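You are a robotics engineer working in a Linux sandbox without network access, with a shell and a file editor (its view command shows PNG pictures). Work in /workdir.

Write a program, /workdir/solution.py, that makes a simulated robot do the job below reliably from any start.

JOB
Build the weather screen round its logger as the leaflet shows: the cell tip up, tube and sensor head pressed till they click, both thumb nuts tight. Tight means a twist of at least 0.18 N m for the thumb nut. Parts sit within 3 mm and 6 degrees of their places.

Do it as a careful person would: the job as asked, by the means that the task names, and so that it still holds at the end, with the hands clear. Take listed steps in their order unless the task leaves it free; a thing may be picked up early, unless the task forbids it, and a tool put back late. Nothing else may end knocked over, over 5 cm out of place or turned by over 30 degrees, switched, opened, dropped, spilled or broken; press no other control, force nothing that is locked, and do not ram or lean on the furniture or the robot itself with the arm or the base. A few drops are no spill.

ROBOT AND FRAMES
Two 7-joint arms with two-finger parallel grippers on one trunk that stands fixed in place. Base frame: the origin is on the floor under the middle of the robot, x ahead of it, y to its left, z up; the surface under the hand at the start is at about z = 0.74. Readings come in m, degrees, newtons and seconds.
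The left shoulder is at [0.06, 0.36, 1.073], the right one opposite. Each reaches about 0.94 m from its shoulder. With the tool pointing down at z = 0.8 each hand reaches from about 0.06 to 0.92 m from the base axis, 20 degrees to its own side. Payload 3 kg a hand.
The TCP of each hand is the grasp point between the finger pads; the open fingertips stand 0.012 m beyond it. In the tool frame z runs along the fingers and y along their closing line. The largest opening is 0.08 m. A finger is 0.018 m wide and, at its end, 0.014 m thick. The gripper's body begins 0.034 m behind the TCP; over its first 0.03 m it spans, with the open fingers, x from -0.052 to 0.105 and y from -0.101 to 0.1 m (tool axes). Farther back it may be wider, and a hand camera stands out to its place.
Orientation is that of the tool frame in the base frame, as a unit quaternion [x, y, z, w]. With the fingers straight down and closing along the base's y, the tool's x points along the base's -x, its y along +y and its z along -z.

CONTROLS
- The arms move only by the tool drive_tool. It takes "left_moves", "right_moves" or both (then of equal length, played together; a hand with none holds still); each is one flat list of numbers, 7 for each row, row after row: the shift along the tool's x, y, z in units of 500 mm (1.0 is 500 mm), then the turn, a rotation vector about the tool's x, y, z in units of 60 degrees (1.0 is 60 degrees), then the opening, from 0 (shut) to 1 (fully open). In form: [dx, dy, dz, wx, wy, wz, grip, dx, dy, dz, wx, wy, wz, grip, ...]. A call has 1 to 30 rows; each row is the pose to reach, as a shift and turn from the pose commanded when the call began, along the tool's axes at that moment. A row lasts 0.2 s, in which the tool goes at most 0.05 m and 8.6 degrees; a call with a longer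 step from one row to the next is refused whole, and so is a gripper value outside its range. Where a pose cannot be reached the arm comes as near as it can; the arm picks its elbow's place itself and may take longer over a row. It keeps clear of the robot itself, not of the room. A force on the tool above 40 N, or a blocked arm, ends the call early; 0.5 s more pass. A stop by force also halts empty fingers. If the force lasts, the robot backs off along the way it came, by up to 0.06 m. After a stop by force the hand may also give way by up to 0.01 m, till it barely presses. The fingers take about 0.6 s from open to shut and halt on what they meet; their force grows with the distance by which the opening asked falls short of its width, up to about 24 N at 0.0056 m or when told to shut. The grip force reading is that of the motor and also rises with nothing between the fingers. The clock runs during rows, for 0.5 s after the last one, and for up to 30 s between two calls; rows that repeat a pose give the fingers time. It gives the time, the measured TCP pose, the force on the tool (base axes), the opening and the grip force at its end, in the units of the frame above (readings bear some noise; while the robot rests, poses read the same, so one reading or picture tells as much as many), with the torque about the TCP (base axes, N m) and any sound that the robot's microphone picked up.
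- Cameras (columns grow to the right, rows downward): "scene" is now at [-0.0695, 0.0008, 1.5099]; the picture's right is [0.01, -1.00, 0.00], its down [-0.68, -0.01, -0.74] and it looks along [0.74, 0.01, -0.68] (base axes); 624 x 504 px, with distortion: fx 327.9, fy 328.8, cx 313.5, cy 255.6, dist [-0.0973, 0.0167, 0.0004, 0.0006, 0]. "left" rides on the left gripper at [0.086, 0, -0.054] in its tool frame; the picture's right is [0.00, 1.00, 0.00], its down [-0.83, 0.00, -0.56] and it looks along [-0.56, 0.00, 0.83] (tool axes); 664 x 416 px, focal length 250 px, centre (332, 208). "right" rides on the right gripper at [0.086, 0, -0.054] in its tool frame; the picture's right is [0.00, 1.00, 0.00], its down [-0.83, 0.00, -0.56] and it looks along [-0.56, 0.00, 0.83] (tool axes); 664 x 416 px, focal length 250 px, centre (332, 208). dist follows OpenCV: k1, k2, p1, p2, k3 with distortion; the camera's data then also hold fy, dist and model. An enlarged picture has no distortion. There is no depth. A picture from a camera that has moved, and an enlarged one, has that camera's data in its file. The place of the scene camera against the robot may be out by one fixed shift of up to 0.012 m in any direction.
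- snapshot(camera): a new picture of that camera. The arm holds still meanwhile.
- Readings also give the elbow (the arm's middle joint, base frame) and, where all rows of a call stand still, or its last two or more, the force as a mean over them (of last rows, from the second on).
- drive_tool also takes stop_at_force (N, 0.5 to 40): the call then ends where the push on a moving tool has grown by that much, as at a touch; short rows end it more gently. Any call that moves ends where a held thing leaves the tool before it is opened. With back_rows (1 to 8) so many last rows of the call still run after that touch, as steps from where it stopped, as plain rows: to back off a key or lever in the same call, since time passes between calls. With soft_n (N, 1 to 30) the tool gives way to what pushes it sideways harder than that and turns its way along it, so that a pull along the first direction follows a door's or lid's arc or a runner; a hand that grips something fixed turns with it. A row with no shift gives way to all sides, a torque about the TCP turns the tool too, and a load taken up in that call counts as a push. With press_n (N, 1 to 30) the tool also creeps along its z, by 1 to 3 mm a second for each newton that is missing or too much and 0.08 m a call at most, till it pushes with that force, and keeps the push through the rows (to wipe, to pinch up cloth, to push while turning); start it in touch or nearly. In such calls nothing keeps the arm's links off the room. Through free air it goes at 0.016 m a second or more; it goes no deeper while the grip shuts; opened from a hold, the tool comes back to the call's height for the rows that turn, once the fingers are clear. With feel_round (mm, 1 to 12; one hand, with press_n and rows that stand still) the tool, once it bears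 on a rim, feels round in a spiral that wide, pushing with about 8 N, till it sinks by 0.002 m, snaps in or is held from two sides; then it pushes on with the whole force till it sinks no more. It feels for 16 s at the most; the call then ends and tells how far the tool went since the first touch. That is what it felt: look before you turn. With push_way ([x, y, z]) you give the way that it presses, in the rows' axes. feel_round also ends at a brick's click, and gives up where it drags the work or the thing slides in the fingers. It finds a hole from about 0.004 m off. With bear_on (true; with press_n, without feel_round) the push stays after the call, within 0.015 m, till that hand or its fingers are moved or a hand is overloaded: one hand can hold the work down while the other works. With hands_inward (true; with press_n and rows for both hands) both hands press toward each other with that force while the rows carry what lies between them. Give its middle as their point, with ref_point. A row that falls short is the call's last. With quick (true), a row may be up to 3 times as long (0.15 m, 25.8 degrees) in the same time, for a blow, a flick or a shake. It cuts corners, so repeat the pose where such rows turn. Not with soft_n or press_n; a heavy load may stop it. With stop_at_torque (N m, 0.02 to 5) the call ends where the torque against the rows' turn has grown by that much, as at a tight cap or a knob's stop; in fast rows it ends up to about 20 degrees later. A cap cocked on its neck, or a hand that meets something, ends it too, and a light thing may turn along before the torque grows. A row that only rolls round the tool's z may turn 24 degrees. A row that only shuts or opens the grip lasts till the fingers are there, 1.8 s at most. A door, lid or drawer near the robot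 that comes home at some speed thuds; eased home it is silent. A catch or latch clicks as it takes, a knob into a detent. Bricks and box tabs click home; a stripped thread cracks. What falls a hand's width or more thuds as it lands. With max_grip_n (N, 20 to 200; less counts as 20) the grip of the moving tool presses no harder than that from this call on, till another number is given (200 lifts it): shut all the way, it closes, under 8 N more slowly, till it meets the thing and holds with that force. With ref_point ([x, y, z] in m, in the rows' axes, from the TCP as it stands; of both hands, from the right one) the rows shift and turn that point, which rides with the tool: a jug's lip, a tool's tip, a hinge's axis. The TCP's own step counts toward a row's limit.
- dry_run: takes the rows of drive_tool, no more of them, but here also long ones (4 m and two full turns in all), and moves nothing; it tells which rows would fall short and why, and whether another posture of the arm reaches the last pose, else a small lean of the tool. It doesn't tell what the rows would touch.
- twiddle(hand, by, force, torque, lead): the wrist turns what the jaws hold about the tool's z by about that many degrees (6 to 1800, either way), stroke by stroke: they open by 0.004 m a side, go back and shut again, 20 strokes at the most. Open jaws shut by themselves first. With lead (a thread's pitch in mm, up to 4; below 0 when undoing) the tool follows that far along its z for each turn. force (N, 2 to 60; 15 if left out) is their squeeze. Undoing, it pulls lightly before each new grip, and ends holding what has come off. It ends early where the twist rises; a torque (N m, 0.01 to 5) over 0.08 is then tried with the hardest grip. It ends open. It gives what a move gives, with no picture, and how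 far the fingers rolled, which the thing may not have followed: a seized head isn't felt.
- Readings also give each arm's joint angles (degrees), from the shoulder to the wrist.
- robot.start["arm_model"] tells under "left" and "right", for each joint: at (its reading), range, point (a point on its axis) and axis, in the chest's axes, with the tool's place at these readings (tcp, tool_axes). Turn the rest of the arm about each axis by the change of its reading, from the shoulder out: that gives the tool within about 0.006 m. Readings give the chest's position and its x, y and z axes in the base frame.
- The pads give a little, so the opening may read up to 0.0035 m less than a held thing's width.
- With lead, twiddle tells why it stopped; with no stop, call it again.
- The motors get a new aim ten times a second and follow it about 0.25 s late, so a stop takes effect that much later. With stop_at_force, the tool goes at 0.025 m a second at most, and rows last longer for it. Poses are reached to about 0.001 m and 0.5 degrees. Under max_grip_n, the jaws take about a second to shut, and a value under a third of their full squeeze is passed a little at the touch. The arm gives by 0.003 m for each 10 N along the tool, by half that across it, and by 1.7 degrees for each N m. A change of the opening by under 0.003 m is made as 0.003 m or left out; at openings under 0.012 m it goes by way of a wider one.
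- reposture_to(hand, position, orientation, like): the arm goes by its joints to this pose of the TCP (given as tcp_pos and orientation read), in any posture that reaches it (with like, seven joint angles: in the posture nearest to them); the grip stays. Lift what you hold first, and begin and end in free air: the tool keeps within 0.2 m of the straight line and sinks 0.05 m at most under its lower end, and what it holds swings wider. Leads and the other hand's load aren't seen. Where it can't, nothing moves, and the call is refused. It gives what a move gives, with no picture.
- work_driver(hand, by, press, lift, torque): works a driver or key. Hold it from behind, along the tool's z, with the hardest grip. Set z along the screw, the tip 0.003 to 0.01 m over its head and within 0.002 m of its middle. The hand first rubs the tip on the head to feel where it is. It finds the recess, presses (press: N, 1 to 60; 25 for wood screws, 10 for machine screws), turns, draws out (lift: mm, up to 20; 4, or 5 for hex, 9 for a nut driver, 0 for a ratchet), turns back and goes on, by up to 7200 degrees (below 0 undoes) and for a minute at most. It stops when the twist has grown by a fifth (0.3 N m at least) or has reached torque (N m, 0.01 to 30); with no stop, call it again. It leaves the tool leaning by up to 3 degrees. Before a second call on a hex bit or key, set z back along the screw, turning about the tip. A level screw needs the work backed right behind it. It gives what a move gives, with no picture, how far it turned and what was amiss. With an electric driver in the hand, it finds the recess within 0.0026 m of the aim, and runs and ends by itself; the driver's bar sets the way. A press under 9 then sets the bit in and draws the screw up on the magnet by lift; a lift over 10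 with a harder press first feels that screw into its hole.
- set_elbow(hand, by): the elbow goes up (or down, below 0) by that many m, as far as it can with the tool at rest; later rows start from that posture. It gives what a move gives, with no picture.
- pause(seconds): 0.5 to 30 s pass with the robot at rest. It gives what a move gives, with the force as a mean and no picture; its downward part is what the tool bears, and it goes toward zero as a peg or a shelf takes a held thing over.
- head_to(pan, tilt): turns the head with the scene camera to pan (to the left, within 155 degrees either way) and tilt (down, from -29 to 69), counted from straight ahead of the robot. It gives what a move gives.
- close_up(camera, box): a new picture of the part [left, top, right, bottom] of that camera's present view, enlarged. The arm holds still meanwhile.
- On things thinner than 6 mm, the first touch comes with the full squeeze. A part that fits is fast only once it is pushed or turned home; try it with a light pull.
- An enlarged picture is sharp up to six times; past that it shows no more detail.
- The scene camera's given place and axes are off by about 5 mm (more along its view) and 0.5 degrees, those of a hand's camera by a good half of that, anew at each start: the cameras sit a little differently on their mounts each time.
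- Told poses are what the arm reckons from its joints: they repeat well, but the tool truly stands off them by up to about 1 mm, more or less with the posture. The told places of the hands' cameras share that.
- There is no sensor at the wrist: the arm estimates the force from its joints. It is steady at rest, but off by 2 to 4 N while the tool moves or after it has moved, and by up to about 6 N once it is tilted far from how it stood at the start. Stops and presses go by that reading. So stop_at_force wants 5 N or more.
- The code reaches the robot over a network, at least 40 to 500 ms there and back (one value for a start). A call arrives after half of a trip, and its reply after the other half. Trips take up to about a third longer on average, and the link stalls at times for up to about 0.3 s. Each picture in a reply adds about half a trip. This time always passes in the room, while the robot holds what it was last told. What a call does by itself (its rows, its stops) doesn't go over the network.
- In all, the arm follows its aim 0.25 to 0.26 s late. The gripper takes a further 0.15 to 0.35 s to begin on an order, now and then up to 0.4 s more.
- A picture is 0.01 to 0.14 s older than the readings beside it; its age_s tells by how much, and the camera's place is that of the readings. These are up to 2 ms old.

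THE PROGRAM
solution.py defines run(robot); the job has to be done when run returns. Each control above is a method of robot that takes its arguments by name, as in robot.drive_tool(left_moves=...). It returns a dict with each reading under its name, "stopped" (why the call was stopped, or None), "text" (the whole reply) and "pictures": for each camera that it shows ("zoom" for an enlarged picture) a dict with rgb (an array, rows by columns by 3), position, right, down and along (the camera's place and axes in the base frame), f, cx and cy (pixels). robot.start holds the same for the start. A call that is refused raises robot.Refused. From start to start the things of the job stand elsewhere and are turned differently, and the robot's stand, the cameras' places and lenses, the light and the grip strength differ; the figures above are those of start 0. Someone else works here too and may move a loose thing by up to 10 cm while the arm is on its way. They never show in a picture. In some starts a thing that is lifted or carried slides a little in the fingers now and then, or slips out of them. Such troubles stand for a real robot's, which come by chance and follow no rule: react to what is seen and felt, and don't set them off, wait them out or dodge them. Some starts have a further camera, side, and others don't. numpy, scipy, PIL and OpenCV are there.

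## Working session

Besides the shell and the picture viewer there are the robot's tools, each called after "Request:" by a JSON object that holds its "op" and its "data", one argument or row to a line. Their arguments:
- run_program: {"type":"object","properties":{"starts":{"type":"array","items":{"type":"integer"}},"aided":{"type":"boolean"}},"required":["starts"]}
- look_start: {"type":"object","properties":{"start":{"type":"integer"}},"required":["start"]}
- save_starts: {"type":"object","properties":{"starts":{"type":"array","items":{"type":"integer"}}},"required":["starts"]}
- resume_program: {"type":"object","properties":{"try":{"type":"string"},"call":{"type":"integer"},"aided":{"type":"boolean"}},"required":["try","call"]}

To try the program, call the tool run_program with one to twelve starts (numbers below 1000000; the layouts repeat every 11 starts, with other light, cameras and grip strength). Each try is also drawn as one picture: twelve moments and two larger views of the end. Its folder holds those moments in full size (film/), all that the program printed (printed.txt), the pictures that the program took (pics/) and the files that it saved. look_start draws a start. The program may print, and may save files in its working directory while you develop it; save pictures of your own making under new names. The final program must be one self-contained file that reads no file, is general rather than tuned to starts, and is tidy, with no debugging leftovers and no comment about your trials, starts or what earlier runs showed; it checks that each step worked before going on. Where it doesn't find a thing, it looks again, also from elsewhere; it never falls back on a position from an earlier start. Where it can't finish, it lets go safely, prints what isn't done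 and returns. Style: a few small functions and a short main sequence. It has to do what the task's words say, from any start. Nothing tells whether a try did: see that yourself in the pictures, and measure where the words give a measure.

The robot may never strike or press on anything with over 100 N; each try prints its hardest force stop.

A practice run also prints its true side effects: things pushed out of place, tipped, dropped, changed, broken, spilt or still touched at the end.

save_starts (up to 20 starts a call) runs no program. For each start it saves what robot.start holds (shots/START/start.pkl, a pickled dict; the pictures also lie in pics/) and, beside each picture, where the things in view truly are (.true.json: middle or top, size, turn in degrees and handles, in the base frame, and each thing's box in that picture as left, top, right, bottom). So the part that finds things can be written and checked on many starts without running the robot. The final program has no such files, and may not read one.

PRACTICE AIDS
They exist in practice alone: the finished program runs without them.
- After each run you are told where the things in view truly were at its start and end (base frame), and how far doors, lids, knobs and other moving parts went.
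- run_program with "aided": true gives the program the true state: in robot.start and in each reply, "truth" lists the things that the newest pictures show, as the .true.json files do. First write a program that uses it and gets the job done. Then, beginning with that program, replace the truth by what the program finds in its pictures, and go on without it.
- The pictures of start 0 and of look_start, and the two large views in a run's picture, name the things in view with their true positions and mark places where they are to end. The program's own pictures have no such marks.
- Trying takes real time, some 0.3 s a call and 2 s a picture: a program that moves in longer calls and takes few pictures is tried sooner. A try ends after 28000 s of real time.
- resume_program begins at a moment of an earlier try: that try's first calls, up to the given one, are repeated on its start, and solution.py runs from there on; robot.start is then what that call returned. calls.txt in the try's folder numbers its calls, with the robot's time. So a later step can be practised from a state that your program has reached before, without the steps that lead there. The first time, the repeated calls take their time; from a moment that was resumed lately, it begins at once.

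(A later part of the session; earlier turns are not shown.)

```bash
cd /workdir && ls dev && cat dev/build.sh && cat dev/a_parts.py
```

```text
_resume.py
a_parts.py
b_seeing.py
base_left.pkl
base_right.pkl
brief.py
build.sh
c_hands.py
clean.py
d_job.py
dbg.py
e1.py
e2.py
e3.py
e4.py
e5.py
e5lib.py
e6.py
e7.py
e8.py
e9.py
ed.py
fit0.py
last.sh
lib0.py
lib1.py
load.py
m_base.py
m_parts.py
meas.py
mkresume.py
mont.py
p1_vision.py
r1.py
show.py
survey_data.py
t1.py
t10.py
t11.py
t2.py
t3.py
t4.py
t5.py
t6.py
t7.py
t8.py
t9.py
x_data.py
x_debug.py
cd /workdir; cat dev/a_parts.py dev/b_seeing.py dev/c_hands.py dev/d_job.py > dev/clean.py
if [ "$1" = clean ]; then cp dev/clean.py solution.py; else cat dev/clean.py dev/x_debug.py $1 > solution.py; fi
python -c "import solution" && wc -l dev/clean.py
"""Builds the weather screen round its logger.

Every part is a turned solid of known profile. The hand cameras find it by its colour and measure it
by fitting its outline: on the table, in the fingers, and again once it is in place. While one hand
sets a part, the other watches from the side. Lengths are in metres, tables in millimetres.
"""
import itertools
from collections import namedtuple
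from functools import cached_property

import cv2
import numpy as np
from scipy.optimize import least_squares
from scipy.spatial.transform import Rotation as Rot

MM = 0.001
DEG = np.pi / 180
X, Y, Z = np.eye(3)
LEVEL = Rot.identity()


class Setback(Exception):
    """A step did not work out."""


def unit(v):
    return v / np.maximum(np.linalg.norm(v, axis=-1, keepdims=True), 1e-12)


def turn(axis, degrees):
    return Rot.from_rotvec(axis * degrees * DEG)


def heading(v):
    return np.arctan2(v[1], v[0]) / DEG


def round_z(count):
    """So many level directions, evenly spread."""
    a = np.linspace(0, 2 * np.pi, count, endpoint=False)
    return np.c_[np.cos(a), np.sin(a), 0 * a]


def span(a, b):
    """Level distance between two points."""
    return float(np.hypot(a[0] - b[0], a[1] - b[1]))


def half_turn(degrees):
    """The same line's angle, between -90 and 90 degrees."""
    return (degrees + 90) % 180 - 90


# ---------------------------------------------------------------- the parts

class Solid:
    """A turned solid. The profile (r, z) runs out along the bottom, up the wall and in along the top;
    creases are the numbers of those corners that show as lines also inside the outline."""

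    def __init__(self, profile, creases=()):
        self.rz = np.array(profile, float) * MM
        self.creases = creases
        step = np.roll(self.rz, -1, 0) - self.rz
        self.normals = unit(np.c_[step[:, 1], -step[:, 0]])
        self.radius, self.height = self.rz.max(0)
        self.grid = np.zeros((int(self.height * 1e4) + 4, int(self.radius * 1e4) + 3), np.uint8)
        cv2.fillPoly(self.grid, [np.rint(self.rz * 1e4 + [0, 1]).astype(np.int32)], 1)

    def contains(self, p):
        row = np.clip(p[..., 2] * 1e4 + 1.5, 0, self.grid.shape[0] - 1).astype(int)
        col = np.clip(np.hypot(p[..., 0], p[..., 1]) * 1e4, 0, self.grid.shape[1] - 1).astype(int)
        return self.grid[row, col] > 0

    def edges(self, eye):
        """Rows of (point, tangent, outward normal) on the lines that show from the eye."""
        far, ahead = np.hypot(eye[0], eye[1]), np.arctan2(eye[1], eye[0])
        rows = []
        for k, (r, z) in enumerate(self.rz):
            (r2, z2), pair = self.rz[(k + 1) % len(self.rz)], self.normals[[k - 1, k]]
            if r > 0:
                a = np.linspace(0, 2 * np.pi, int(np.clip(r * 5000, 16, 90)), endpoint=False)
                facing = pair[:, :1] * (far * np.cos(a) - r) + pair[:, 1:] * (eye[2] - z) > 0
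                convex = pair[0, 0] * pair[1, 1] > pair[0, 1] * pair[1, 0]
                a = ahead + a[(facing[0] != facing[1]) & convex | facing.all(0) & (k in self.creases)]
                out, (nr, nz) = np.c_[np.cos(a), np.sin(a), 0 * a], unit(pair.sum(0))
                rows.append(np.stack([out * r + z * Z, np.cross(Z, out), out * nr + nz * Z], 1))
            nr, nz = pair[1]
            count = min(int(np.hypot(r2 - r, z2 - z) / MM), 50)
            cosine = (r - nz / nr * (eye[2] - z)) / max(far, 1e-6) if nr > 0.1 else 2
            if abs(cosine) < 1 and count > 1:
                a = ahead + np.repeat([1, -1], count) * np.arccos(cosine)
                s = np.tile((np.arange(count) + 0.5) / count, 2)[:, None]
                out = np.c_[np.cos(a), np.sin(a), 0 * a]
                along = out * (r2 - r) + (z2 - z) * Z
                rows.append(np.stack([out * r + z * Z + s * along, unit(along), out * nr + nz * Z], 1))
        return np.concatenate(rows)


TABLE, BOARD = 0.74, 9 * MM
ROD_X, ROD_TOP, DISC_TOP, PLATE_TOP = 43 * MM, 136.5 * MM, 31 * MM, 14.6 * MM
SKIRT = [(53, 12.2), (65, 0), (67.6, 0), (67.6, 1), (54.2, 14.6)]
ROD = Solid([(0, 0), (3, 0), (3, 104), (1.9, 105.5), (0, 105.5)])
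SOLIDS = {
    'base': Solid([(0, 28.3), (56, 28.3), (56, 31), (15, 31), (15, 52.5), (10.7, 52.5), (10.7, 31), (0, 31)]),
    'ring': Solid([(25.7, 12.2)] + SKIRT + [(28.6, 14.6), (28.6, 23.4), (25.7, 23.4)], creases=(5,)),
    'roof': Solid([(0, 12.2)] + SKIRT + [(19.2, 14.6), (19.2, 38), (0, 38)], creases=(5,)),
    'spacer': Solid([(3.4, 0), (6.5, 0), (7, 0.5), (7, 15.5), (6.5, 16), (3.4, 16)]),
    'tube': Solid([(0, 0), (9, 0), (10, 1), (10, 83), (12.4, 83), (12.4, 87.3), (10, 87.3), (10, 95), (0, 95)]),
    'cell': Solid([(0, 0), (6.5, 0), (7.25, 0.8), (7.25, 23.3), (6.2, 24.3), (0, 24.3)]),
    'head': Solid([(0, 0), (13, 0), (13.4, 0.4), (13.4, 22.2), (12.4, 23.2), (0, 23.2)]),
    'nut': Solid([(0, 0), (7.5, 0), (7.5, 23.4), (12.2, 23.4), (12.8, 24), (12.8, 36), (11.8, 37), (0, 37)]),
}
# Each part's colour, and the height (mm) at which it shows best.
LOOKS = {'base': ('white', 31), 'ring': ('white', 13), 'roof': ('white', 13), 'spacer': ('grey', 12),
         'head': ('grey', 20), 'cell': ('violet', 20), 'tube': ('orange', 85), 'nut': ('blue', 34)}
# Colours as logarithms: lightness against the table, red against green, blue against green.
TINTS = [('grey', (-1.0, 0, -0.02)), ('grey', (-0.15, 0, 0.02)), ('violet', (-0.45, 0.22, 0.3)),
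         ('blue', (-0.4, -0.33, 0.45)), ('orange', (-0.7, 0.6, -0.62)), ('white', (0.45, 0, 0)),
         ('board', (0.1, 0.17, -0.24)), ('table', (-0.2, -0.3, 0))]
# How a part is held, in mm: the TCP's height over its bottom, the width between the fingers, how much
# wider they open to take it and to leave it, and how deep they put it on at the most.
Grip = namedtuple('Grip', 'height width take leave depth')
GRIPS = {
    'spacer': Grip(18, 13, 18, 5.5, 40), 'ring': Grip(30.3, 56, 20, 11, 41), 'roof': Grip(39, 37.5, 22, 9, 30),
    'tube': Grip(102, 19, 20, 9, 30), 'cell': Grip(29.3, 13.5, 18, 10, 30), 'head': Grip(25, 26, 18, 10, 30),
    'nut': Grip(38, 24.5, 15, 11, 30),
}
# The leaflet, in mm from the middle of the base's bottom: each part's place along the rods' line, the
# height of its bottom when it is home, and the height of its bottom when it begins to go on.
Step = namedtuple('Step', 'kind x home mouth')
STOREY = 18.3


def spacers(storey):
    return [Step('spacer', x, 31 + STOREY * storey, 136.5) for x in (-43, 43)]


LEAFLET = [step for k in range(4) for step in spacers(k) + [Step('ring', 0, 35 + STOREY * k, 124.3)]]
LEAFLET += [Step('tube', 0, 30.7, 52.5), Step('cell', 0, 111, 125.7), Step('head', 0, 117.5, 135.3)]
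LEAFLET += spacers(4) + [Step('roof', 0, 35 + STOREY * 4, 124.3)]
LEAFLET += [Step('nut', x, 129, 136.5) for x in (-43, 43)]


class Thing:
    """A part at a pose: pos is the middle of its bottom, and its x runs through the rods' holes.
    Its pieces are solids at their offsets; the base gains one for each part that is put on."""

    def __init__(self, kind, pos, rot=LEVEL, pieces=None):
        self.kind, self.pos, self.rot, self.solid = kind, np.array(pos, float), rot, SOLIDS[kind]
        rods = [(ROD, side * ROD_X * X + DISC_TOP * Z) for side in (1, -1) if kind == 'base']
        self.pieces = pieces or [(self.solid, 0 * Z)] + rods
        self.wide = kind in ('base', 'ring', 'roof')

    @property
    def axis(self):
        return self.rot.apply(Z)

    @property
    def yaw(self):
        return heading(self.rot.apply(X))

    @property
    def top(self):
        return max(at[2] + solid.height for solid, at in self.pieces)

    @property
    def pivot(self):
        """The point just under its top, about which it would turn in the fingers."""
        return self.world((self.solid.height - 4 * MM) * Z)

    def world(self, local):
        return self.pos + local @ self.rot.as_matrix().T

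    def local(self, points):
        return (points - self.pos) @ self.rot.as_matrix()

    def at(self, pos, rot):
        return Thing(self.kind, pos, rot, self.pieces)

    def moved(self, step, axes=LEVEL):
        """Shifted by step[:3] and turned about its pivot by step[3:], both along the given axes."""
        spin = Rot.from_rotvec(axes.apply(step[3:]))
        return self.at(self.pivot + axes.apply(step[:3]) + spin.apply(self.pos - self.pivot), spin * self.rot)

    def contains(self, points):
        local = self.local(points)
        return np.any([solid.contains(local - at) for solid, at in self.pieces], 0)

    def edges(self, eye):
        return np.concatenate([solid.edges(self.local(eye) - at) + [at, 0 * Z, 0 * Z] for solid, at in self.pieces])
```

```bash
cd /workdir && cat dev/b_seeing.py
```

```text
# ---------------------------------------------------------------- seeing

class View:
    """A hand camera's picture. mount is how that camera sits off its told place (shift, turn);
    hands are the (position, orientation, boxes) of what stands in its way; white is its colour cast."""

    def __init__(self, picture, mount=np.zeros(6), hands=(), white=np.zeros(3)):
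        self.picture, self.hands, self.f = picture, hands, picture['f']
        self.centre = np.array([picture['cx'], picture['cy']]) - 0.5
        self.image = cv2.GaussianBlur(picture['rgb'].astype(np.float32), (0, 0), 0.7)
        self.log = np.log(self.image + 10) - np.float32(white)
        self.told = Rot.from_matrix(np.array([picture[k] for k in ('right', 'down', 'along')]).T)
        self.remount(mount)

    def remount(self, mount):
        self.eye = self.picture['position'] + self.told.apply(mount[:3])
        self.axes = (self.told * Rot.from_rotvec(mount[3:])).as_matrix()

    def project(self, points):
        q = (points - self.eye) @ self.axes
        return q[..., :2] / np.maximum(q[..., 2:], 0.005) * self.f + self.centre

    def scale(self, point):
        """Pixels to a millimetre at that point."""
        return self.f * MM / max((point - self.eye) @ self.axes[:, 2], 0.02)

    @cached_property
    def tints(self):
        """For each pixel, the number of the nearest colour in TINTS."""
        red, green, blue = self.log.transpose(2, 0, 1)
        table = red - green <= np.percentile(red - green, 25)
        colour = np.stack([green - np.median(green[table]), red - green, blue - green], -1)
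        return np.argmin([np.linalg.norm((colour - tint) * [0.5, 1, 1], axis=-1) for _, tint in TINTS], 0)

    def mask(self, colour):
        return np.float32([name == colour for name, _ in TINTS])[self.tints]

    def frames(self, uv):
        return ((uv > 3) & (uv < np.array(self.image.shape[1::-1]) - 4)).all(-1)

    def shows(self, points):
        """Whether the points lie in the picture, with no hand in front of them."""
        shown = self.frames(self.project(points))
        for pos, rot, boxes in self.hands:
            eye, rays = rot.inv().apply(self.eye - pos), (points - self.eye) @ rot.as_matrix() + 1e-9
            for low, high in boxes:
                a, b = (low - eye) / rays, (high - eye) / rays
                enter, leave = np.minimum(a, b).max(-1), np.maximum(a, b).min(-1)
                shown &= (enter > leave) | (enter < 0) | (enter > 1)
        return shown


def sample(image, uv):
    grid = uv.astype(np.float32).reshape(-1, uv.shape[-2], 2)
    values = cv2.remap(image, grid, None, cv2.INTER_LINEAR, borderMode=cv2.BORDER_REPLICATE)
    return values.reshape(uv.shape[:-1] + image.shape[2:])


def outline(view, thing, others=()):
    """The thing's lines that nothing hides: points in its own axes, and their normals in the picture."""
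    local, tangent, outward = thing.edges(view.eye).transpose(1, 0, 2)
    start = thing.world(local + 0.4 * MM * outward)
    keep = view.shows(start)
    rays = start[keep, None] + unit(view.eye - start[keep])[:, None] * np.arange(1, 140, 1.5)[:, None] * MM
    near = [t for t in (thing, *others) if span(t.pos, thing.pos) < 0.2]
    keep[keep] = ~np.any([t.contains(rays).any(1) for t in near], 0)
    along = unit(view.project(thing.world(local + 1e-4 * tangent)) - view.project(thing.world(local)))
    return local[keep], along[keep, ::-1] * [1, -1]


def steps_over(**ranges):
    """All combinations of shifts (x, y, z, in mm) and turns (rx, ry, rz, in degrees), each (limit, step)."""
    values = []
    for name, size in zip(('x', 'y', 'z', 'rx', 'ry', 'rz'), (MM,) * 3 + (DEG,) * 3):
        limit, step = ranges.get(name, (0, 1))
        values.append(np.arange(-limit, limit + step / 2, step) * size)
    return np.array(list(itertools.product(*values)))


def search(views, thing, steps, coarse, others=(), axes=LEVEL):
    """Of the given steps (shift, turn), the one that lays the thing's outline best on the pictures."""
    spins = Rot.from_rotvec(axes.apply(steps[:, 3:])).as_matrix().transpose(0, 2, 1)
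    pivots = (thing.pivot + axes.apply(steps[:, :3]))[:, None]
    score = -0.03 * ((steps / (steps.max(0) + 1e-9)) ** 2).sum(1)
    for view in views:
        local, normal = (a[::1 + len(a) // 250] for a in outline(view, thing, others))
        if len(local) > 7:
            uv = view.project((thing.world(local) - thing.pivot) @ spins + pivots)
            width = max(1.0, 0.7 * coarse * view.scale(thing.pivot))
            smooth = cv2.GaussianBlur(view.log, (0, 0), width / 2)
            change = np.linalg.norm(sample(smooth, uv + width * normal) - sample(smooth, uv - width * normal), axis=-1)
            score += (np.tanh(change / 0.5) * view.frames(uv)).sum(1) / max(len(local), 80)
    return thing.moved(steps[score.argmax()], axes)


def match(view, thing, lines, reach):
    """The picture's edges within reach pixels of the thing's lines, as (point, normal, pixel)."""
    local, normal = lines
    uv, s = view.project(thing.world(local)), np.arange(-reach - 1.5, reach + 1.6, 0.5)
    across = uv[:, None] + s[:, None] * normal[:, None]
    beside = (normal[:, ::-1] * [1, -1])[:, None]
    colour = np.mean([sample(view.image, across + k * beside) for k in (-1.5, 0, 1.5)], 0)
    slope, s = np.linalg.norm(colour[:, 4:] - colour[:, :-4], axis=2), s[3:-3]
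    before, here, after = slope[:, :-2], slope[:, 1:-1], slope[:, 2:]
    peaks = here * (here >= before) * (here >= after) * (here > 9)
    pick = np.arange(len(uv)), (peaks * np.exp(-(s / reach) ** 2)).argmax(1)
    bend = np.minimum(before[pick] - 2 * here[pick] + after[pick], -1e-6)
    offset = s[pick[1]] + 0.25 * (before[pick] - after[pick]) / bend
    found = (peaks[pick] > 0) & view.frames(uv)
    return local[found], normal[found], (uv + offset[:, None] * normal)[found]


def misfit(view, thing, edges):
    local, normal, seen = edges
    return ((view.project(thing.world(local)) - seen) * normal).sum(1)


def tempered(errors, scale):
    """Errors whose squares grow only slowly beyond scale, so that stray edges count little."""
    return np.sign(errors) * np.sqrt(np.log1p((errors / scale) ** 2))


def refine(views, thing, slack, others=(), axes=LEVEL):
    """Fits the outline; slack is how far (3 in mm, 3 in degrees) the pose may be out along the axes.
    Gives the thing and the share of its outline that lies on edges."""
    slack, x = np.array(slack) * np.repeat([MM, DEG], 3), np.zeros(6)
    sights = [(v, outline(v, thing, others), v.scale(thing.pivot)) for v in views]
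    sights = [sight for sight in sights if len(sight[1][0]) > 11]
    if not sights:
        return thing, 0.0
    for mm in (2.0, 1.2, 0.7, 0.4, 0.4):
        reaches = [max(mm * pixels, 1 + 1.5 * mm) for _, _, pixels in sights]
        found = [(view, match(view, thing.moved(x * slack, axes), lines, reach), reach, len(lines[0]))
                 for (view, lines, _), reach in zip(sights, reaches)]

        def errors(x):
            trial = thing.moved(x * slack, axes)
            return np.concatenate([x] + [tempered(misfit(view, trial, edges), reach / 3) * mm * np.sqrt(250 / max(count, 50))
                                         for view, edges, reach, count in found])
        x = least_squares(errors, x, max_nfev=10).x
    thing = thing.moved(x * slack, axes)
    good = sum((abs(misfit(view, thing, edges)) < reach / 2).sum() for view, edges, reach, _ in found)
    return thing, good / sum(count for *_, count in found)


def blobs(view, kind, ground):
    """Places on the ground, at that height, where the picture has the colour and size of the kind."""
    radius, colour, height = SOLIDS[kind].radius, LOOKS[kind][0], LOOKS[kind][1] * MM
    middle = view.eye + view.axes[:, 2] * (ground - view.eye[2]) / view.axes[2, 2]
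    offsets = np.arange(-0.3, 0.3, radius / 5)
    plane = np.stack(np.meshgrid(middle[0] + offsets, middle[1] + offsets, [ground + height]), -1)[:, :, 0]
    ink = cv2.GaussianBlur(view.mask(colour), (0, 0), view.scale(middle) * radius / MM / 10)
    ink, seen = sample(ink, view.project(plane)), np.float32(view.shows(plane))
    r = np.hypot(*np.mgrid[-9:10, -9:10]) / 5

    def mean(kernel):
        kernel = np.float32(kernel / kernel.sum())
        cover = cv2.filter2D(seen, -1, kernel)
        return cv2.filter2D(ink * seen, -1, kernel) / np.maximum(cover, 0.01), cover
    (inner, cover), (outer, _) = mean((r < 0.95) & (r >= 0.4 * (radius > 0.03))), mean((r > 1.15) & (r < 1.8))
    contrast = (inner - outer) * (cover > 0.8)
    peaks = (contrast >= cv2.dilate(contrast, np.ones((11, 11)))) & (contrast > 0.35)
    return plane[peaks][np.argsort(-contrast[peaks])] - height * Z


def with_rods(view, base):
    """Turns the base so that its rods lie on the two upright streaks."""
    points = base.pos + round_z(360)[:, None] * ROD_X + np.arange(34, 134, 4)[:, None] * MM * Z
    side = unit(np.cross(points - view.eye, Z)) * 5.5 * MM
    here, left, right = (sample(view.log, view.project(points + k * side)) for k in (0, 1, -1))
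    streak = np.tanh(np.minimum(*(np.linalg.norm(here - s, axis=-1) for s in (left, right))) / 0.3)
    return base.at(base.pos, turn(Z, streak.mean(1).reshape(2, -1).sum(0).argmax() - 180))


def with_holes(views, thing):
    """Turns a ring or roof about its axis so that its holes lie on the spots in its plain top, if any show."""
    rims = round_z(16) * np.array([2.4, 4.4])[:, None, None] * MM
    points = thing.world(round_z(720)[:, None, None] * ROD_X + PLATE_TOP * Z + rims)
    score = 0
    for view in views:
        inner, outer = sample(view.log, view.project(points)).transpose(1, 0, 2, 3)
        plain = np.median(outer, 1, keepdims=True)
        spot, clutter = (np.tanh(np.linalg.norm(c - plain, axis=-1) / 0.2).mean(1) for c in (inner, outer))
        score += (np.maximum(spot - 1.5 * clutter, 0) * view.shows(points).all((1, 2))).reshape(2, -1).sum(0)
    if score.max() < 0.15:
        return thing
    near = score.argmax() + np.arange(-6, 7)
    yaw = np.average(near / 2, weights=np.maximum(score[near % 360] - score.max() / 2, 0))
    return thing.at(thing.pos, thing.rot * turn(Z, half_turn(yaw)))


def standing(view, thing, others=(), slack=1.0):
    """Measures a part that stands near where it is thought to be, at a height known to slack mm."""
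    step, lean = 2 if thing.wide else 1, 1.5 * (thing.kind == 'tube')
    thing = search([view], thing, steps_over(x=(10 * step, step), y=(10 * step, step)), step, others)
    thing, quality = refine([view], thing, [5, 5, slack, lean, lean, 0], others)
    if thing.kind == 'base':
        return refine([view], with_rods(view, thing), [5, 5, slack, 0, 0, 5], others)
    return with_holes([view], thing) if thing.wide else thing, quality


def circle(view, image, thing, radius, height):
    """The image's values on a level circle round the thing's axis."""
    return sample(image, view.project(thing.world(round_z(24) * radius + height * Z)))


def looks_right(view, thing):
    """Whether the thing has its kind's colour; a ring also has a hole where the roof has none."""
    colour, height = LOOKS[thing.kind]
    body, middle = (circle(view, view.mask(colour), thing, k * thing.solid.radius, height * MM) for k in (0.7, 0.15))
    return body.mean() > 0.5 and (not thing.wide or (middle.mean() > 0.5) == (thing.kind == 'roof'))


def parts_in(view, kind, table, others):
    """The parts of that kind that stand in the picture, on the table or on a board."""
    found = []
    for place in blobs(view, kind, table + BOARD / 2)[:30]:
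        thing = Thing(kind, place)
        board, bare = (circle(view, view.mask(name), thing, thing.solid.radius + 9 * MM, 0).mean()
                       for name in ('board', 'table'))
        thing.pos[2] = table + BOARD * (board > 0.5 * bare and not thing.wide)
        thing, quality = standing(view, thing, others)
        if board + bare > 0.45 and quality > (0.45 if kind == 'tube' else 0.6) and looks_right(view, thing):
            found.append((quality, thing))
    return found


def align(view, base, part):
    """Shifts the view across its line of sight till it shows the base, round the part, just where that is
    reckoned to be; says how well it fits."""
    axes = Rot.align_vectors([part.pos - view.eye], [Z])[0]
    seen, quality = refine([view], base, [1, 1, 0.2, 0, 0, 0], [part], axes)
    view.eye = view.eye + base.pos - seen.pos
    return quality


def calibrate(views, base):
    """How the camera sits on its mount, and where the base is, from views of it from several sides."""
    slack, x = np.array([5, 5, 5, 1, 1, 1, 20, 20, 20, 0, 0, 10]) * np.tile(np.repeat([MM, DEG], 3), 2), np.zeros(12)
    fits = [standing(view, base, slack=5)[0] for view in views]
    for reach in (3.0, 2.0, 1.5):
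        edges = [match(view, fit, outline(view, fit), reach) for view, fit in zip(views, fits)]

        def errors(x, loose=1):
            for view in views:
                view.remount((x * slack)[:6])
            trial = base.moved((x * slack)[6:])
            return np.concatenate([x] + [tempered(misfit(v, trial, e), loose * reach / 3) for v, e in zip(views, edges)])
        x = least_squares(errors, least_squares(errors, x, args=(8,)).x).x
        fits = [base.moved((x * slack)[6:])] * len(views)
    quality = (abs(errors(x)[12:]) < 1).sum() / sum(len(outline(view, fits[0])[0]) for view in views)
    return (x * slack)[:6], fits[0], quality
```

```bash
cd /workdir && cat dev/c_hands.py && cat dev/d_job.py
```

```text
# ---------------------------------------------------------------- the hands

FULL_OPENING = 80 * MM


def pointing(yaw, pitch):
    """The tool straight down, then pitched forward about its closing line and turned about the upright."""
    return turn(Z, yaw) * turn(Y, -pitch) * turn(Y, 180)


def hand_boxes(width):
    """Fingers, palm and camera as boxes (low corner, high corner) in the tool's axes."""
    y = width / 2 / MM
    finger = np.array([[(-6, y, 4), (6, y + 15, 12)], [(-9.5, y, -12), (9.5, y + 15, 8.5)],
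                       [(-11, y + 6, -19), (11, y + 19, -12)], [(-12, y + 10, -36), (12, y + 29, -19)]])
    body = [[(-35, -102, -160), (35, 102, -35)], [(35, -25, -90), (105, 25, -35)]]
    return np.sort(np.concatenate([finger, finger * [1, -1, 1], body]), axis=1) * MM


def clearance(pos, rot, width, things, ground):
    """How near the hand at that pose comes to the things, or twice as near as it comes to the ground."""
    share = np.array(list(itertools.product(np.linspace(0, 1, 4), np.linspace(0, 1, 9), [1])))
    points = pos + rot.apply(np.concatenate([low + share * (high - low) for low, high in hand_boxes(width)]))
    gap = 2 * (points[:, 2].min() - ground)
    for thing in things:
        for solid, at in thing.pieces if span(thing.pos, pos) < 0.2 else ():
            offset = points - thing.world(at)
            beside, above = np.hypot(offset[:, :1], offset[:, 1:2]) - solid.rz[:, 0], offset[:, 2:] - solid.rz[:, 1]
            gap = min(gap, np.maximum(beside, above).min())
    return gap


class Hand:
    """One arm with its gripper and camera. held is the part in its fingers, in the tool's axes."""

    def __init__(self, robot, side):
        self.robot, self.side, self.sign = robot, side, 1 if side == 'left' else -1
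        self.shoulder = np.array([0.06, 0.36 * self.sign, 1.073])
        self.mount, self.white, self.held, self.clicked = np.zeros(6), np.zeros(3), None, False
        self.read(robot.start)
        self.opening, self.aim = self.width, self.pos
        self.lens = robot.start['pictures'][side]
        self.eye = self.rot.inv().apply(self.lens['position'] - self.pos)
        self.gaze = self.rot.inv() * View(self.lens).told

    def read(self, reply):
        self.pos = np.array(reply[self.side + '_tcp_pos'])
        self.rot = Rot.from_quat(reply[self.side + '_orientation'])
        self.width = reply[self.side + '_grip_width']
        self.clicked |= any(line.startswith('heard') and ('snap' in line or 'click' in line)
                            for line in reply['text'].splitlines())
        return reply

    @property
    def part(self):
        return self.held.at(self.pos + self.rot.apply(self.held.pos), self.rot * self.held.rot)

    @part.setter
    def part(self, thing):
        self.held = thing.at(self.rot.inv().apply(thing.pos - self.pos), self.rot.inv() * thing.rot)

    def spare_reach(self, pos, rot):
        """How much farther the arm could stretch at that pose."""
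        wrist = pos - 0.207 * rot.apply(Z) - self.shoulder
        along = wrist @ rot.apply(Z)
        return 0.718 - np.hypot(along, np.sqrt(wrist @ wrist - along ** 2) - 0.088)

    def drive(self, pos=None, rot=None, step=45 * MM, rest=1, **options):
        """One straight move, with some rows of rest at its end. The arm stops a little off the place that it
        is sent to, its aim, from which the next move counts."""
        pos = self.aim if pos is None else pos
        shift = self.rot.inv().apply(pos - self.aim)
        spin = 0 * Z if rot is None else (self.rot.inv() * rot).as_rotvec() / DEG
        count = int(np.clip(np.ceil(max(np.linalg.norm(shift) / step, np.linalg.norm(spin) / 8)), 1, 30 - rest))
        shares = np.minimum(np.arange(1, count + rest + 1) / count, 1)
        rows = [[*shift * s / 0.5, *spin * s / 60, min(self.opening / FULL_OPENING, 1)] for s in shares]
        reply = self.read(self.robot.drive_tool(**{self.side + '_moves': np.ravel(rows).tolist()}, **options))
        self.aim = (pos + self.pos) / 2 if np.linalg.norm(pos - self.pos) < 1.3 * MM else self.pos
        if self.held and abs(self.width / MM - GRIPS[self.held.kind].width) > 4:
            kind, self.held = self.held.kind, None
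            raise Setback(f'the {kind} slipped out of the fingers')
        return reply

    def move(self, pos, rot=None, within=2 * MM):
        """Goes through free air till the tool is that near the pose."""
        rot = self.rot if rot is None else rot
        for _ in range(4):
            if np.linalg.norm(pos - self.pos) + 0.03 * (rot * self.rot.inv()).magnitude() < within:
                return
            stopped = self.drive(pos, rot, rest=2)['stopped']
        if np.linalg.norm(pos - self.pos) > within + 3 * MM:
            raise Setback(f'the {self.side} hand did not get where it was sent ({stopped})')

    def travel(self, pos, rot, height):
        """Up to the height, across, and down to the pose."""
        if span(pos, self.pos) > 15 * MM or (rot * self.rot.inv()).magnitude() > 8 * DEG:
            self.move(self.pos + max(height - self.pos[2], 0) * Z, within=10 * MM)
            self.move(pos + max(height - pos[2], 0) * Z, rot, within=6 * MM)
        self.move(pos, rot)

    def grip(self, opening):
        self.opening = opening
        self.held = None if opening else self.held
        self.drive(rest=0)

    def lower(self, by, step, force=10):
        """Goes straight down till it meets that force; gives how far it came."""
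        start = self.pos[2]
        self.drive(self.aim - by * Z, step=step, stop_at_force=force)
        return start - self.pos[2]

    def press(self, force):
        self.drive(self.aim - MM * Z, rest=12, press_n=force, push_way=self.rot.inv().apply(-Z).tolist())

    def viewpoint(self, point, distance, yaw, pitch, raised=0):
        """The pose from which the camera sees the point, that many degrees from its axis toward the fingers."""
        rot = pointing(yaw, pitch)
        ray = (rot * self.gaze * turn(X, -raised)).apply(Z)
        return point - distance * ray - rot.apply(self.eye), rot

    def picture(self, point, field):
        """An enlarged picture that shows about field metres round the point, from top to bottom."""
        q = (self.rot * self.gaze).inv().apply(point - self.pos - self.rot.apply(self.eye)) - self.mount[:3]
        size = np.array(self.lens['rgb'].shape[1::-1])
        half = size / 2 * np.clip(field * self.lens['f'] / q[2] / size[1], 1 / 6, 0.98)
        middle = np.clip(q[:2] / q[2] * self.lens['f'] + [self.lens['cx'], self.lens['cy']], half, size - half)
        box = np.rint(np.r_[middle - half, middle + half]).astype(int).tolist()
        return self.robot.close_up(camera=self.side, box=box)['pictures']['zoom']


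# ---------------------------------------------------------------- the job

# Spots of the table that a hand looks at, y toward its own side, in the order in which it tries them.
SPOTS = [(0.66, 0.3), (0.87, 0.3), (0.76, 0.0), (0.6, 0.05), (0.9, 0.1), (0.58, 0.45), (0.86, 0.5)]
# Views of the base for calibration: distance, yaw toward the other side, pitch.
ROUND_THE_BASE = [(0.32, 25, 5), (0.23, 70, 5), (0.23, 60, 35), (0.23, -20, 35), (0.25, -20, 5)]


class Job:
    """The two hands, the base with all that is on it, and the loose parts that have been seen."""

    def __init__(self, robot):
        self.robot, self.hands = robot, [Hand(robot, 'right'), Hand(robot, 'left')]
        self.base, self.loose = Thing('base', [0.76, 0, TABLE]), []

    @property
    def table(self):
        return self.base.pos[2]

    def other(self, hand):
        return self.hands[hand is self.hands[0]]

    def look(self, hand, point, field):
        hands = [(h.pos, h.rot, hand_boxes(h.width)) for h in self.hands]
        return View(hand.picture(point, field), hand.mount, hands, hand.white)

    def travel(self, hand, pos, rot):
        hanging = max(25, GRIPS[hand.held.kind].height if hand.held else 0) * MM
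        hand.travel(pos, rot, self.table + self.base.top + hanging + 20 * MM)

    def park(self, hand):
        hand.opening = FULL_OPENING
        self.travel(hand, np.array([0.55, 0.35 * hand.sign, self.table + 0.28]), pointing(0, 0))

    def watch(self, hand):
        """Brings the hand to where it sees the top of the rods from the side, clear of the other."""
        hand.opening = FULL_OPENING
        self.travel(hand, *hand.viewpoint(self.base.world(ROD_TOP * Z), 0.4, -38 * hand.sign, 22, 9))

    def view_of(self, hand, spot):
        point = np.array([spot[0], spot[1] * hand.sign, self.table])
        yaw = heading(point - hand.shoulder)
        hand.opening = FULL_OPENING
        self.travel(hand, *hand.viewpoint(point, 0.37, yaw, -10 if span(point, hand.shoulder) < 0.83 else 0))
        return self.look(hand, point, 0.3)

    def find_base(self):
        for spot, hand in itertools.product(sorted(SPOTS, key=lambda s: span(s, self.base.pos)), self.hands):
            self.park(self.other(hand))
            view = self.view_of(hand, spot)
            fits = [standing(view, self.base.at(place, LEVEL), slack=5) for place in blobs(view, 'base', self.table)]
            base, quality = max(fits, key=lambda fit: fit[1], default=(None, 0))
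            if quality > 0.45:
                self.base = base
                return
        raise Setback('the base was not found')

    def calibrate(self, hand):
        self.park(self.other(hand))
        middle, views = self.base.world(0.07 * Z), []
        for distance, yaw, pitch in ROUND_THE_BASE:
            self.travel(hand, *hand.viewpoint(middle, distance, -hand.sign * yaw, pitch))
            views.append(self.look(hand, middle, 0.19))
        hand.mount, self.base, quality = calibrate(views, self.base)
        if quality < 0.5:
            raise Setback(f'the {hand.side} camera could not be calibrated')
        white = np.median([circle(view, view.log, self.base, 30 * MM, DISC_TOP) for view in views], (0, 1))
        hand.white = hand.white + white - white[1]

    def survey(self, hand, spot):
        """Looks at a spot of the table and brings the list of loose parts there up to date."""
        view = self.view_of(hand, spot)
        self.loose = [t for t in self.loose if not view.shows(t.world(t.solid.radius * np.r_[[X, -X, Y, -Y]])).all()]
        found = [fit for kind in GRIPS for fit in parts_in(view, kind, self.table, [self.base])]
        for _, thing in sorted(found, key=lambda fit: -fit[0]):
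            if all(span(thing.pos, t.pos) > 0.7 * (thing.solid.radius + t.solid.radius) for t in self.loose + [self.base]):
                self.loose.append(thing)

    # ------------------------------------------------------------ taking a part

    def strain(self, hand, pos, rot, width, things, ample):
        """How awkward that pose is for the hand; infinite where it cannot be had."""
        reach = min(hand.spare_reach(pos + up * Z, rot) for up in (0, 0.06))
        room = clearance(pos, rot, width * MM, things, self.table) if reach > 2 * MM else 0
        if room < 2 * MM:
            return np.inf
        askew = heading(-rot.apply(X))
        return 3 * max(0, 1 - reach / 0.02) ** 2 + 5 * max(0, 1 - room / ample) ** 2 + (askew / 50) ** 2

    def plan(self, part, step):
        """The hand for this part and how it is turned at the part and at the base, or None."""
        grip, yaws = GRIPS[part.kind], np.arange(-80, 81, 8)
        take = part.world(grip.height * MM * Z)
        leave = self.base.world(np.array([step.x, 0, max(step.home, step.mouth - grip.depth) + grip.height]) * MM)
        things = [t for t in self.loose if t is not part] + [self.base]
        for hand in sorted(self.hands, key=lambda h: span(h.shoulder, take)):
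            options = []
            for pitch in range(10, 41, 5):
                here = [pointing(yaw, pitch) for yaw in yaws]
                there = [pointing(half_turn(yaw + self.base.yaw - part.yaw), pitch) for yaw in yaws] if part.wide else here
                first = [self.strain(hand, take, rot, grip.width + grip.take, things, 16 * MM) for rot in here]
                second = [self.strain(hand, leave, rot, grip.width + grip.leave, [self.base], 6 * MM) for rot in there]
                for i, j in zip(range(len(yaws)), range(len(yaws)) if part.wide else itertools.repeat(np.argmin(second))):
                    options.append((first[i] + second[j] + ((pitch - 15) / 20) ** 2, here[i], there[j]))
            cost, here, there = min(options, key=lambda option: option[0])
            if cost < np.inf:
                return hand, here, there

    def choose(self, step):
        """The part for this step that is nearest to the base and can be taken; looks round if none is known."""
        for spot, hand in [(None, None)] + list(itertools.product(SPOTS, self.hands)):
            if spot:
                self.watch(self.other(hand))
                self.survey(hand, spot)
            for part in sorted(self.loose, key=lambda t: span(t.pos, self.base.pos)):
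                plan = part.kind == step.kind and self.plan(part, step)
                if plan:
                    return part, *plan
        raise Setback(f'no {step.kind} was found within reach')

    def field(self, thing):
        return max(thing.solid.height + 45 * MM, 2.2 * thing.solid.radius)

    def approach(self, step):
        """Brings a hand to just over a part, and looks again till that stays where it was seen."""
        grip = GRIPS[step.kind]
        for _ in range(6):
            part, hand, here, there = self.choose(step)
            self.watch(self.other(hand))
            hand.opening = (grip.width + grip.take) * MM
            self.travel(hand, part.world((part.solid.height + 24 * MM) * Z), here)
            self.loose.remove(part)
            view = self.look(hand, part.world(0.6 * part.solid.height * Z), self.field(part))
            seen, quality = standing(view, part, self.loose + [self.base], 0.5)
            if quality < 0.45:
                self.survey(hand, part.pos[:2] * [1, hand.sign])
            elif span(seen.pivot, part.pivot) > 7 * MM or abs(half_turn(seen.yaw - part.yaw)) > 4:
                self.loose.append(seen)
            else:
                return seen, hand, there
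        raise Setback(f'the {step.kind} did not stay where it was seen')

    def take(self, step):
        part, hand, there = self.approach(step)
        grip = GRIPS[step.kind]
        point = part.world(grip.height * MM * Z)
        hand.move(np.r_[point[:2], hand.pos[2] - 4 * MM], within=1.1 * MM)
        way = hand.pos[2] - point[2]
        if hand.lower(way, 4 * MM) < way - 2 * MM:
            raise Setback(f'the fingers met something on the way down to the {step.kind}')
        hand.grip(0)
        hand.part, self.source = part, (part, hand.rot)
        hand.drive(hand.pos + 0.03 * Z, step=8 * MM, rest=0)
        return hand, there

    # ------------------------------------------------------------ putting it on

    def seat(self, step, height):
        return Thing(step.kind, self.base.world(np.array([step.x, 0, height]) * MM), self.base.rot)

    def holding_at(self, hand, goal, rot):
        """The pose of the tool, near that orientation, in which the held part is at the goal."""
        part = rot * hand.held.rot
        rot = Rot.from_rotvec(np.cross(part.apply(Z), goal.axis)) * rot
        if goal.wide:
            rot = turn(Z, half_turn(goal.yaw - heading((rot * hand.held.rot).apply(X)))) * rot
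        return goal.pos - rot.apply(hand.held.pos), rot

    def sight(self, hand):
        """Measures the held part against the base with both cameras; gives how far it was from its reckoned place."""
        part = hand.part
        views = [self.look(h, part.world(0.2 * part.solid.height * Z), self.field(part)) for h in (hand, self.other(hand))]
        base, _ = refine(views, self.base, [1.5, 1.5, 0, 0, 0, 0.7 * part.wide], [part])
        if max(align(view, base, part) for view in views) < 0.35:
            raise Setback('the base is not where it was')
        self.base = base
        seen = search(views, part, steps_over(x=(8, 1), z=(8, 1), ry=(15, 2.5)), 1, [self.base], hand.rot)
        seen, quality = refine(views, seen, [2, 1.5, 2, 0.7, 3, 0.7], [self.base], hand.rot)
        if quality < 0.3:
            raise Setback(f'the {part.kind} does not sit right in the fingers')
        hand.part = with_holes(views, seen) if seen.wide else seen

    def line_up(self, hand, step, rot):
        """Brings the held part to just over the place where it goes on."""
        hover = self.seat(step, self.base.top / MM + 12)
        self.travel(hand, *self.holding_at(hand, hover, rot))
        for _ in range(4):
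            self.sight(hand)
            pos, rot = self.holding_at(hand, hover, hand.rot)
            if np.linalg.norm(pos - hand.pos) < 2.5 * MM and (rot * hand.rot.inv()).magnitude() < 3 * DEG:
                break
            hand.move(pos, rot, within=1.2 * MM)
        hand.move(*self.holding_at(hand, self.seat(step, step.mouth + 4), hand.rot), within=1.1 * MM)

    def short_of(self, hand, height):
        return hand.part.pos[2] - self.table - height * MM

    def insert(self, hand, step, rot):
        """Lowers the held part onto its rod or into its socket, feeling its way."""
        end = max(step.home, step.mouth - GRIPS[step.kind].depth)
        for _ in range(4):
            self.line_up(hand, step, rot)
            hand.clicked = False
            hand.lower(self.short_of(hand, step.mouth - 5), 1.5 * MM)
            if self.short_of(hand, step.mouth - 5) < 1.5 * MM:
                hand.lower(self.short_of(hand, end), 3 * MM)
            if self.short_of(hand, end) < 4.5 * MM:
                return
            hand.move(hand.pos + (15 * MM - self.short_of(hand, step.mouth)) * Z)
        raise Setback(f'the {step.kind} did not go on')

    def let_go(self, hand):
        grip = GRIPS[hand.held.kind]
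        above = hand.pos + 0.04 * Z
        hand.grip((grip.width + grip.leave) * MM)
        hand.move(above, within=5 * MM)

    def height_of(self, hand, step):
        """How high over its home the part of this step is seen, or None where it is not seen."""
        part = self.seat(step, step.home)
        for h in (self.other(hand), hand):
            view = self.look(h, part.world(part.solid.height / 2 * Z), self.field(part))
            align(view, self.base, part)
            seen, quality = refine([view], part, [0.5, 0.5, 4, 1, 1, 1], [self.base])
            if quality > 0.4:
                return seen.pos[2] - part.pos[2]

    def fit(self, step):
        hand, rot = self.take(step)
        self.insert(hand, step, rot)
        if step.kind in ('tube', 'head') and not hand.clicked:
            hand.press(28)
            if not hand.clicked:
                raise Setback(f'the {step.kind} did not click')
        self.let_go(hand)
        height = self.height_of(hand, step)
        if height is None or abs(height) > 2 * MM:
            raise Setback(f'the {step.kind} is not home')
        self.base.pieces.append((SOLIDS[step.kind], np.array([step.x, 0, step.home]) * MM))

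    def locate(self):
        """Measures the base anew with both cameras, in case it has been pushed."""
        for hand in self.hands:
            self.watch(hand)
        views = [self.look(hand, self.base.world(0.08 * Z), 0.2) for hand in self.hands]
        base = search(views, self.base, steps_over(x=(16, 1), y=(16, 1)), 1)
        base, quality = refine(views, base, [3, 3, 0, 0, 0, 3])
        if quality < 0.4:
            raise Setback('the base is not where it was')
        self.base = base

    def tighten(self, step):
        self.locate()
        nut = self.seat(step, step.home)
        hand = min(self.hands, key=lambda h: span(h.shoulder, nut.pos))
        rot = pointing(heading(nut.pos - hand.shoulder), 0)
        hand.opening = 40 * MM
        self.travel(hand, nut.world(60 * MM * Z), rot)
        for _ in range(9):
            nut, quality = refine([self.look(hand, nut.pivot, self.field(nut))], nut, [3, 3, 2, 0, 0, 0], [self.base])
            hand.move(nut.world(38 * MM * Z), rot, within=1.1 * MM)
            reply = hand.read(self.robot.twiddle(hand=hand.side, by=480, lead=1.0, torque=0.26, force=15))
            hand.opening, hand.aim = hand.width, hand.pos
            if 'torque' in (reply['stopped'] or ''):
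                hand.move(hand.pos + 0.04 * Z)
                return
            nut.pos[2] -= 1.3 * MM
        raise Setback('the nut did not get tight')

    def put_back(self, hand):
        part, rot = self.source
        self.travel(hand, *self.holding_at(hand, part.at(part.pos + 12 * MM * Z, part.rot), rot))
        hand.lower(20 * MM, 2 * MM)
        self.let_go(hand)

    def recover(self):
        for hand in self.hands:
            if hand.held:
                self.put_back(hand)
            hand.move(hand.pos + 0.04 * Z)
        self.locate()
        for hand, spot in itertools.product(self.hands, SPOTS[:2]):
            self.survey(hand, spot)
            self.watch(hand)

    def persist(self, action, step):
        for attempt in range(3):
            try:
                if attempt:
                    self.recover()
                return action(step)
            except Setback as setback:
                last = setback
        raise last


def run(robot):
    job = Job(robot)
    try:
        job.find_base()
        for hand in job.hands:
            job.calibrate(hand)
            for spot in SPOTS[:2]:
                job.survey(hand, spot)
        for step in LEAFLET:
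            job.persist(job.fit, step)
        for step in LEAFLET[-2:]:
            job.persist(job.tighten, step)
        for hand in job.hands:
            job.park(hand)
        print('The weather screen is built.')
    except Setback as setback:
        print('Not done:', setback)
```

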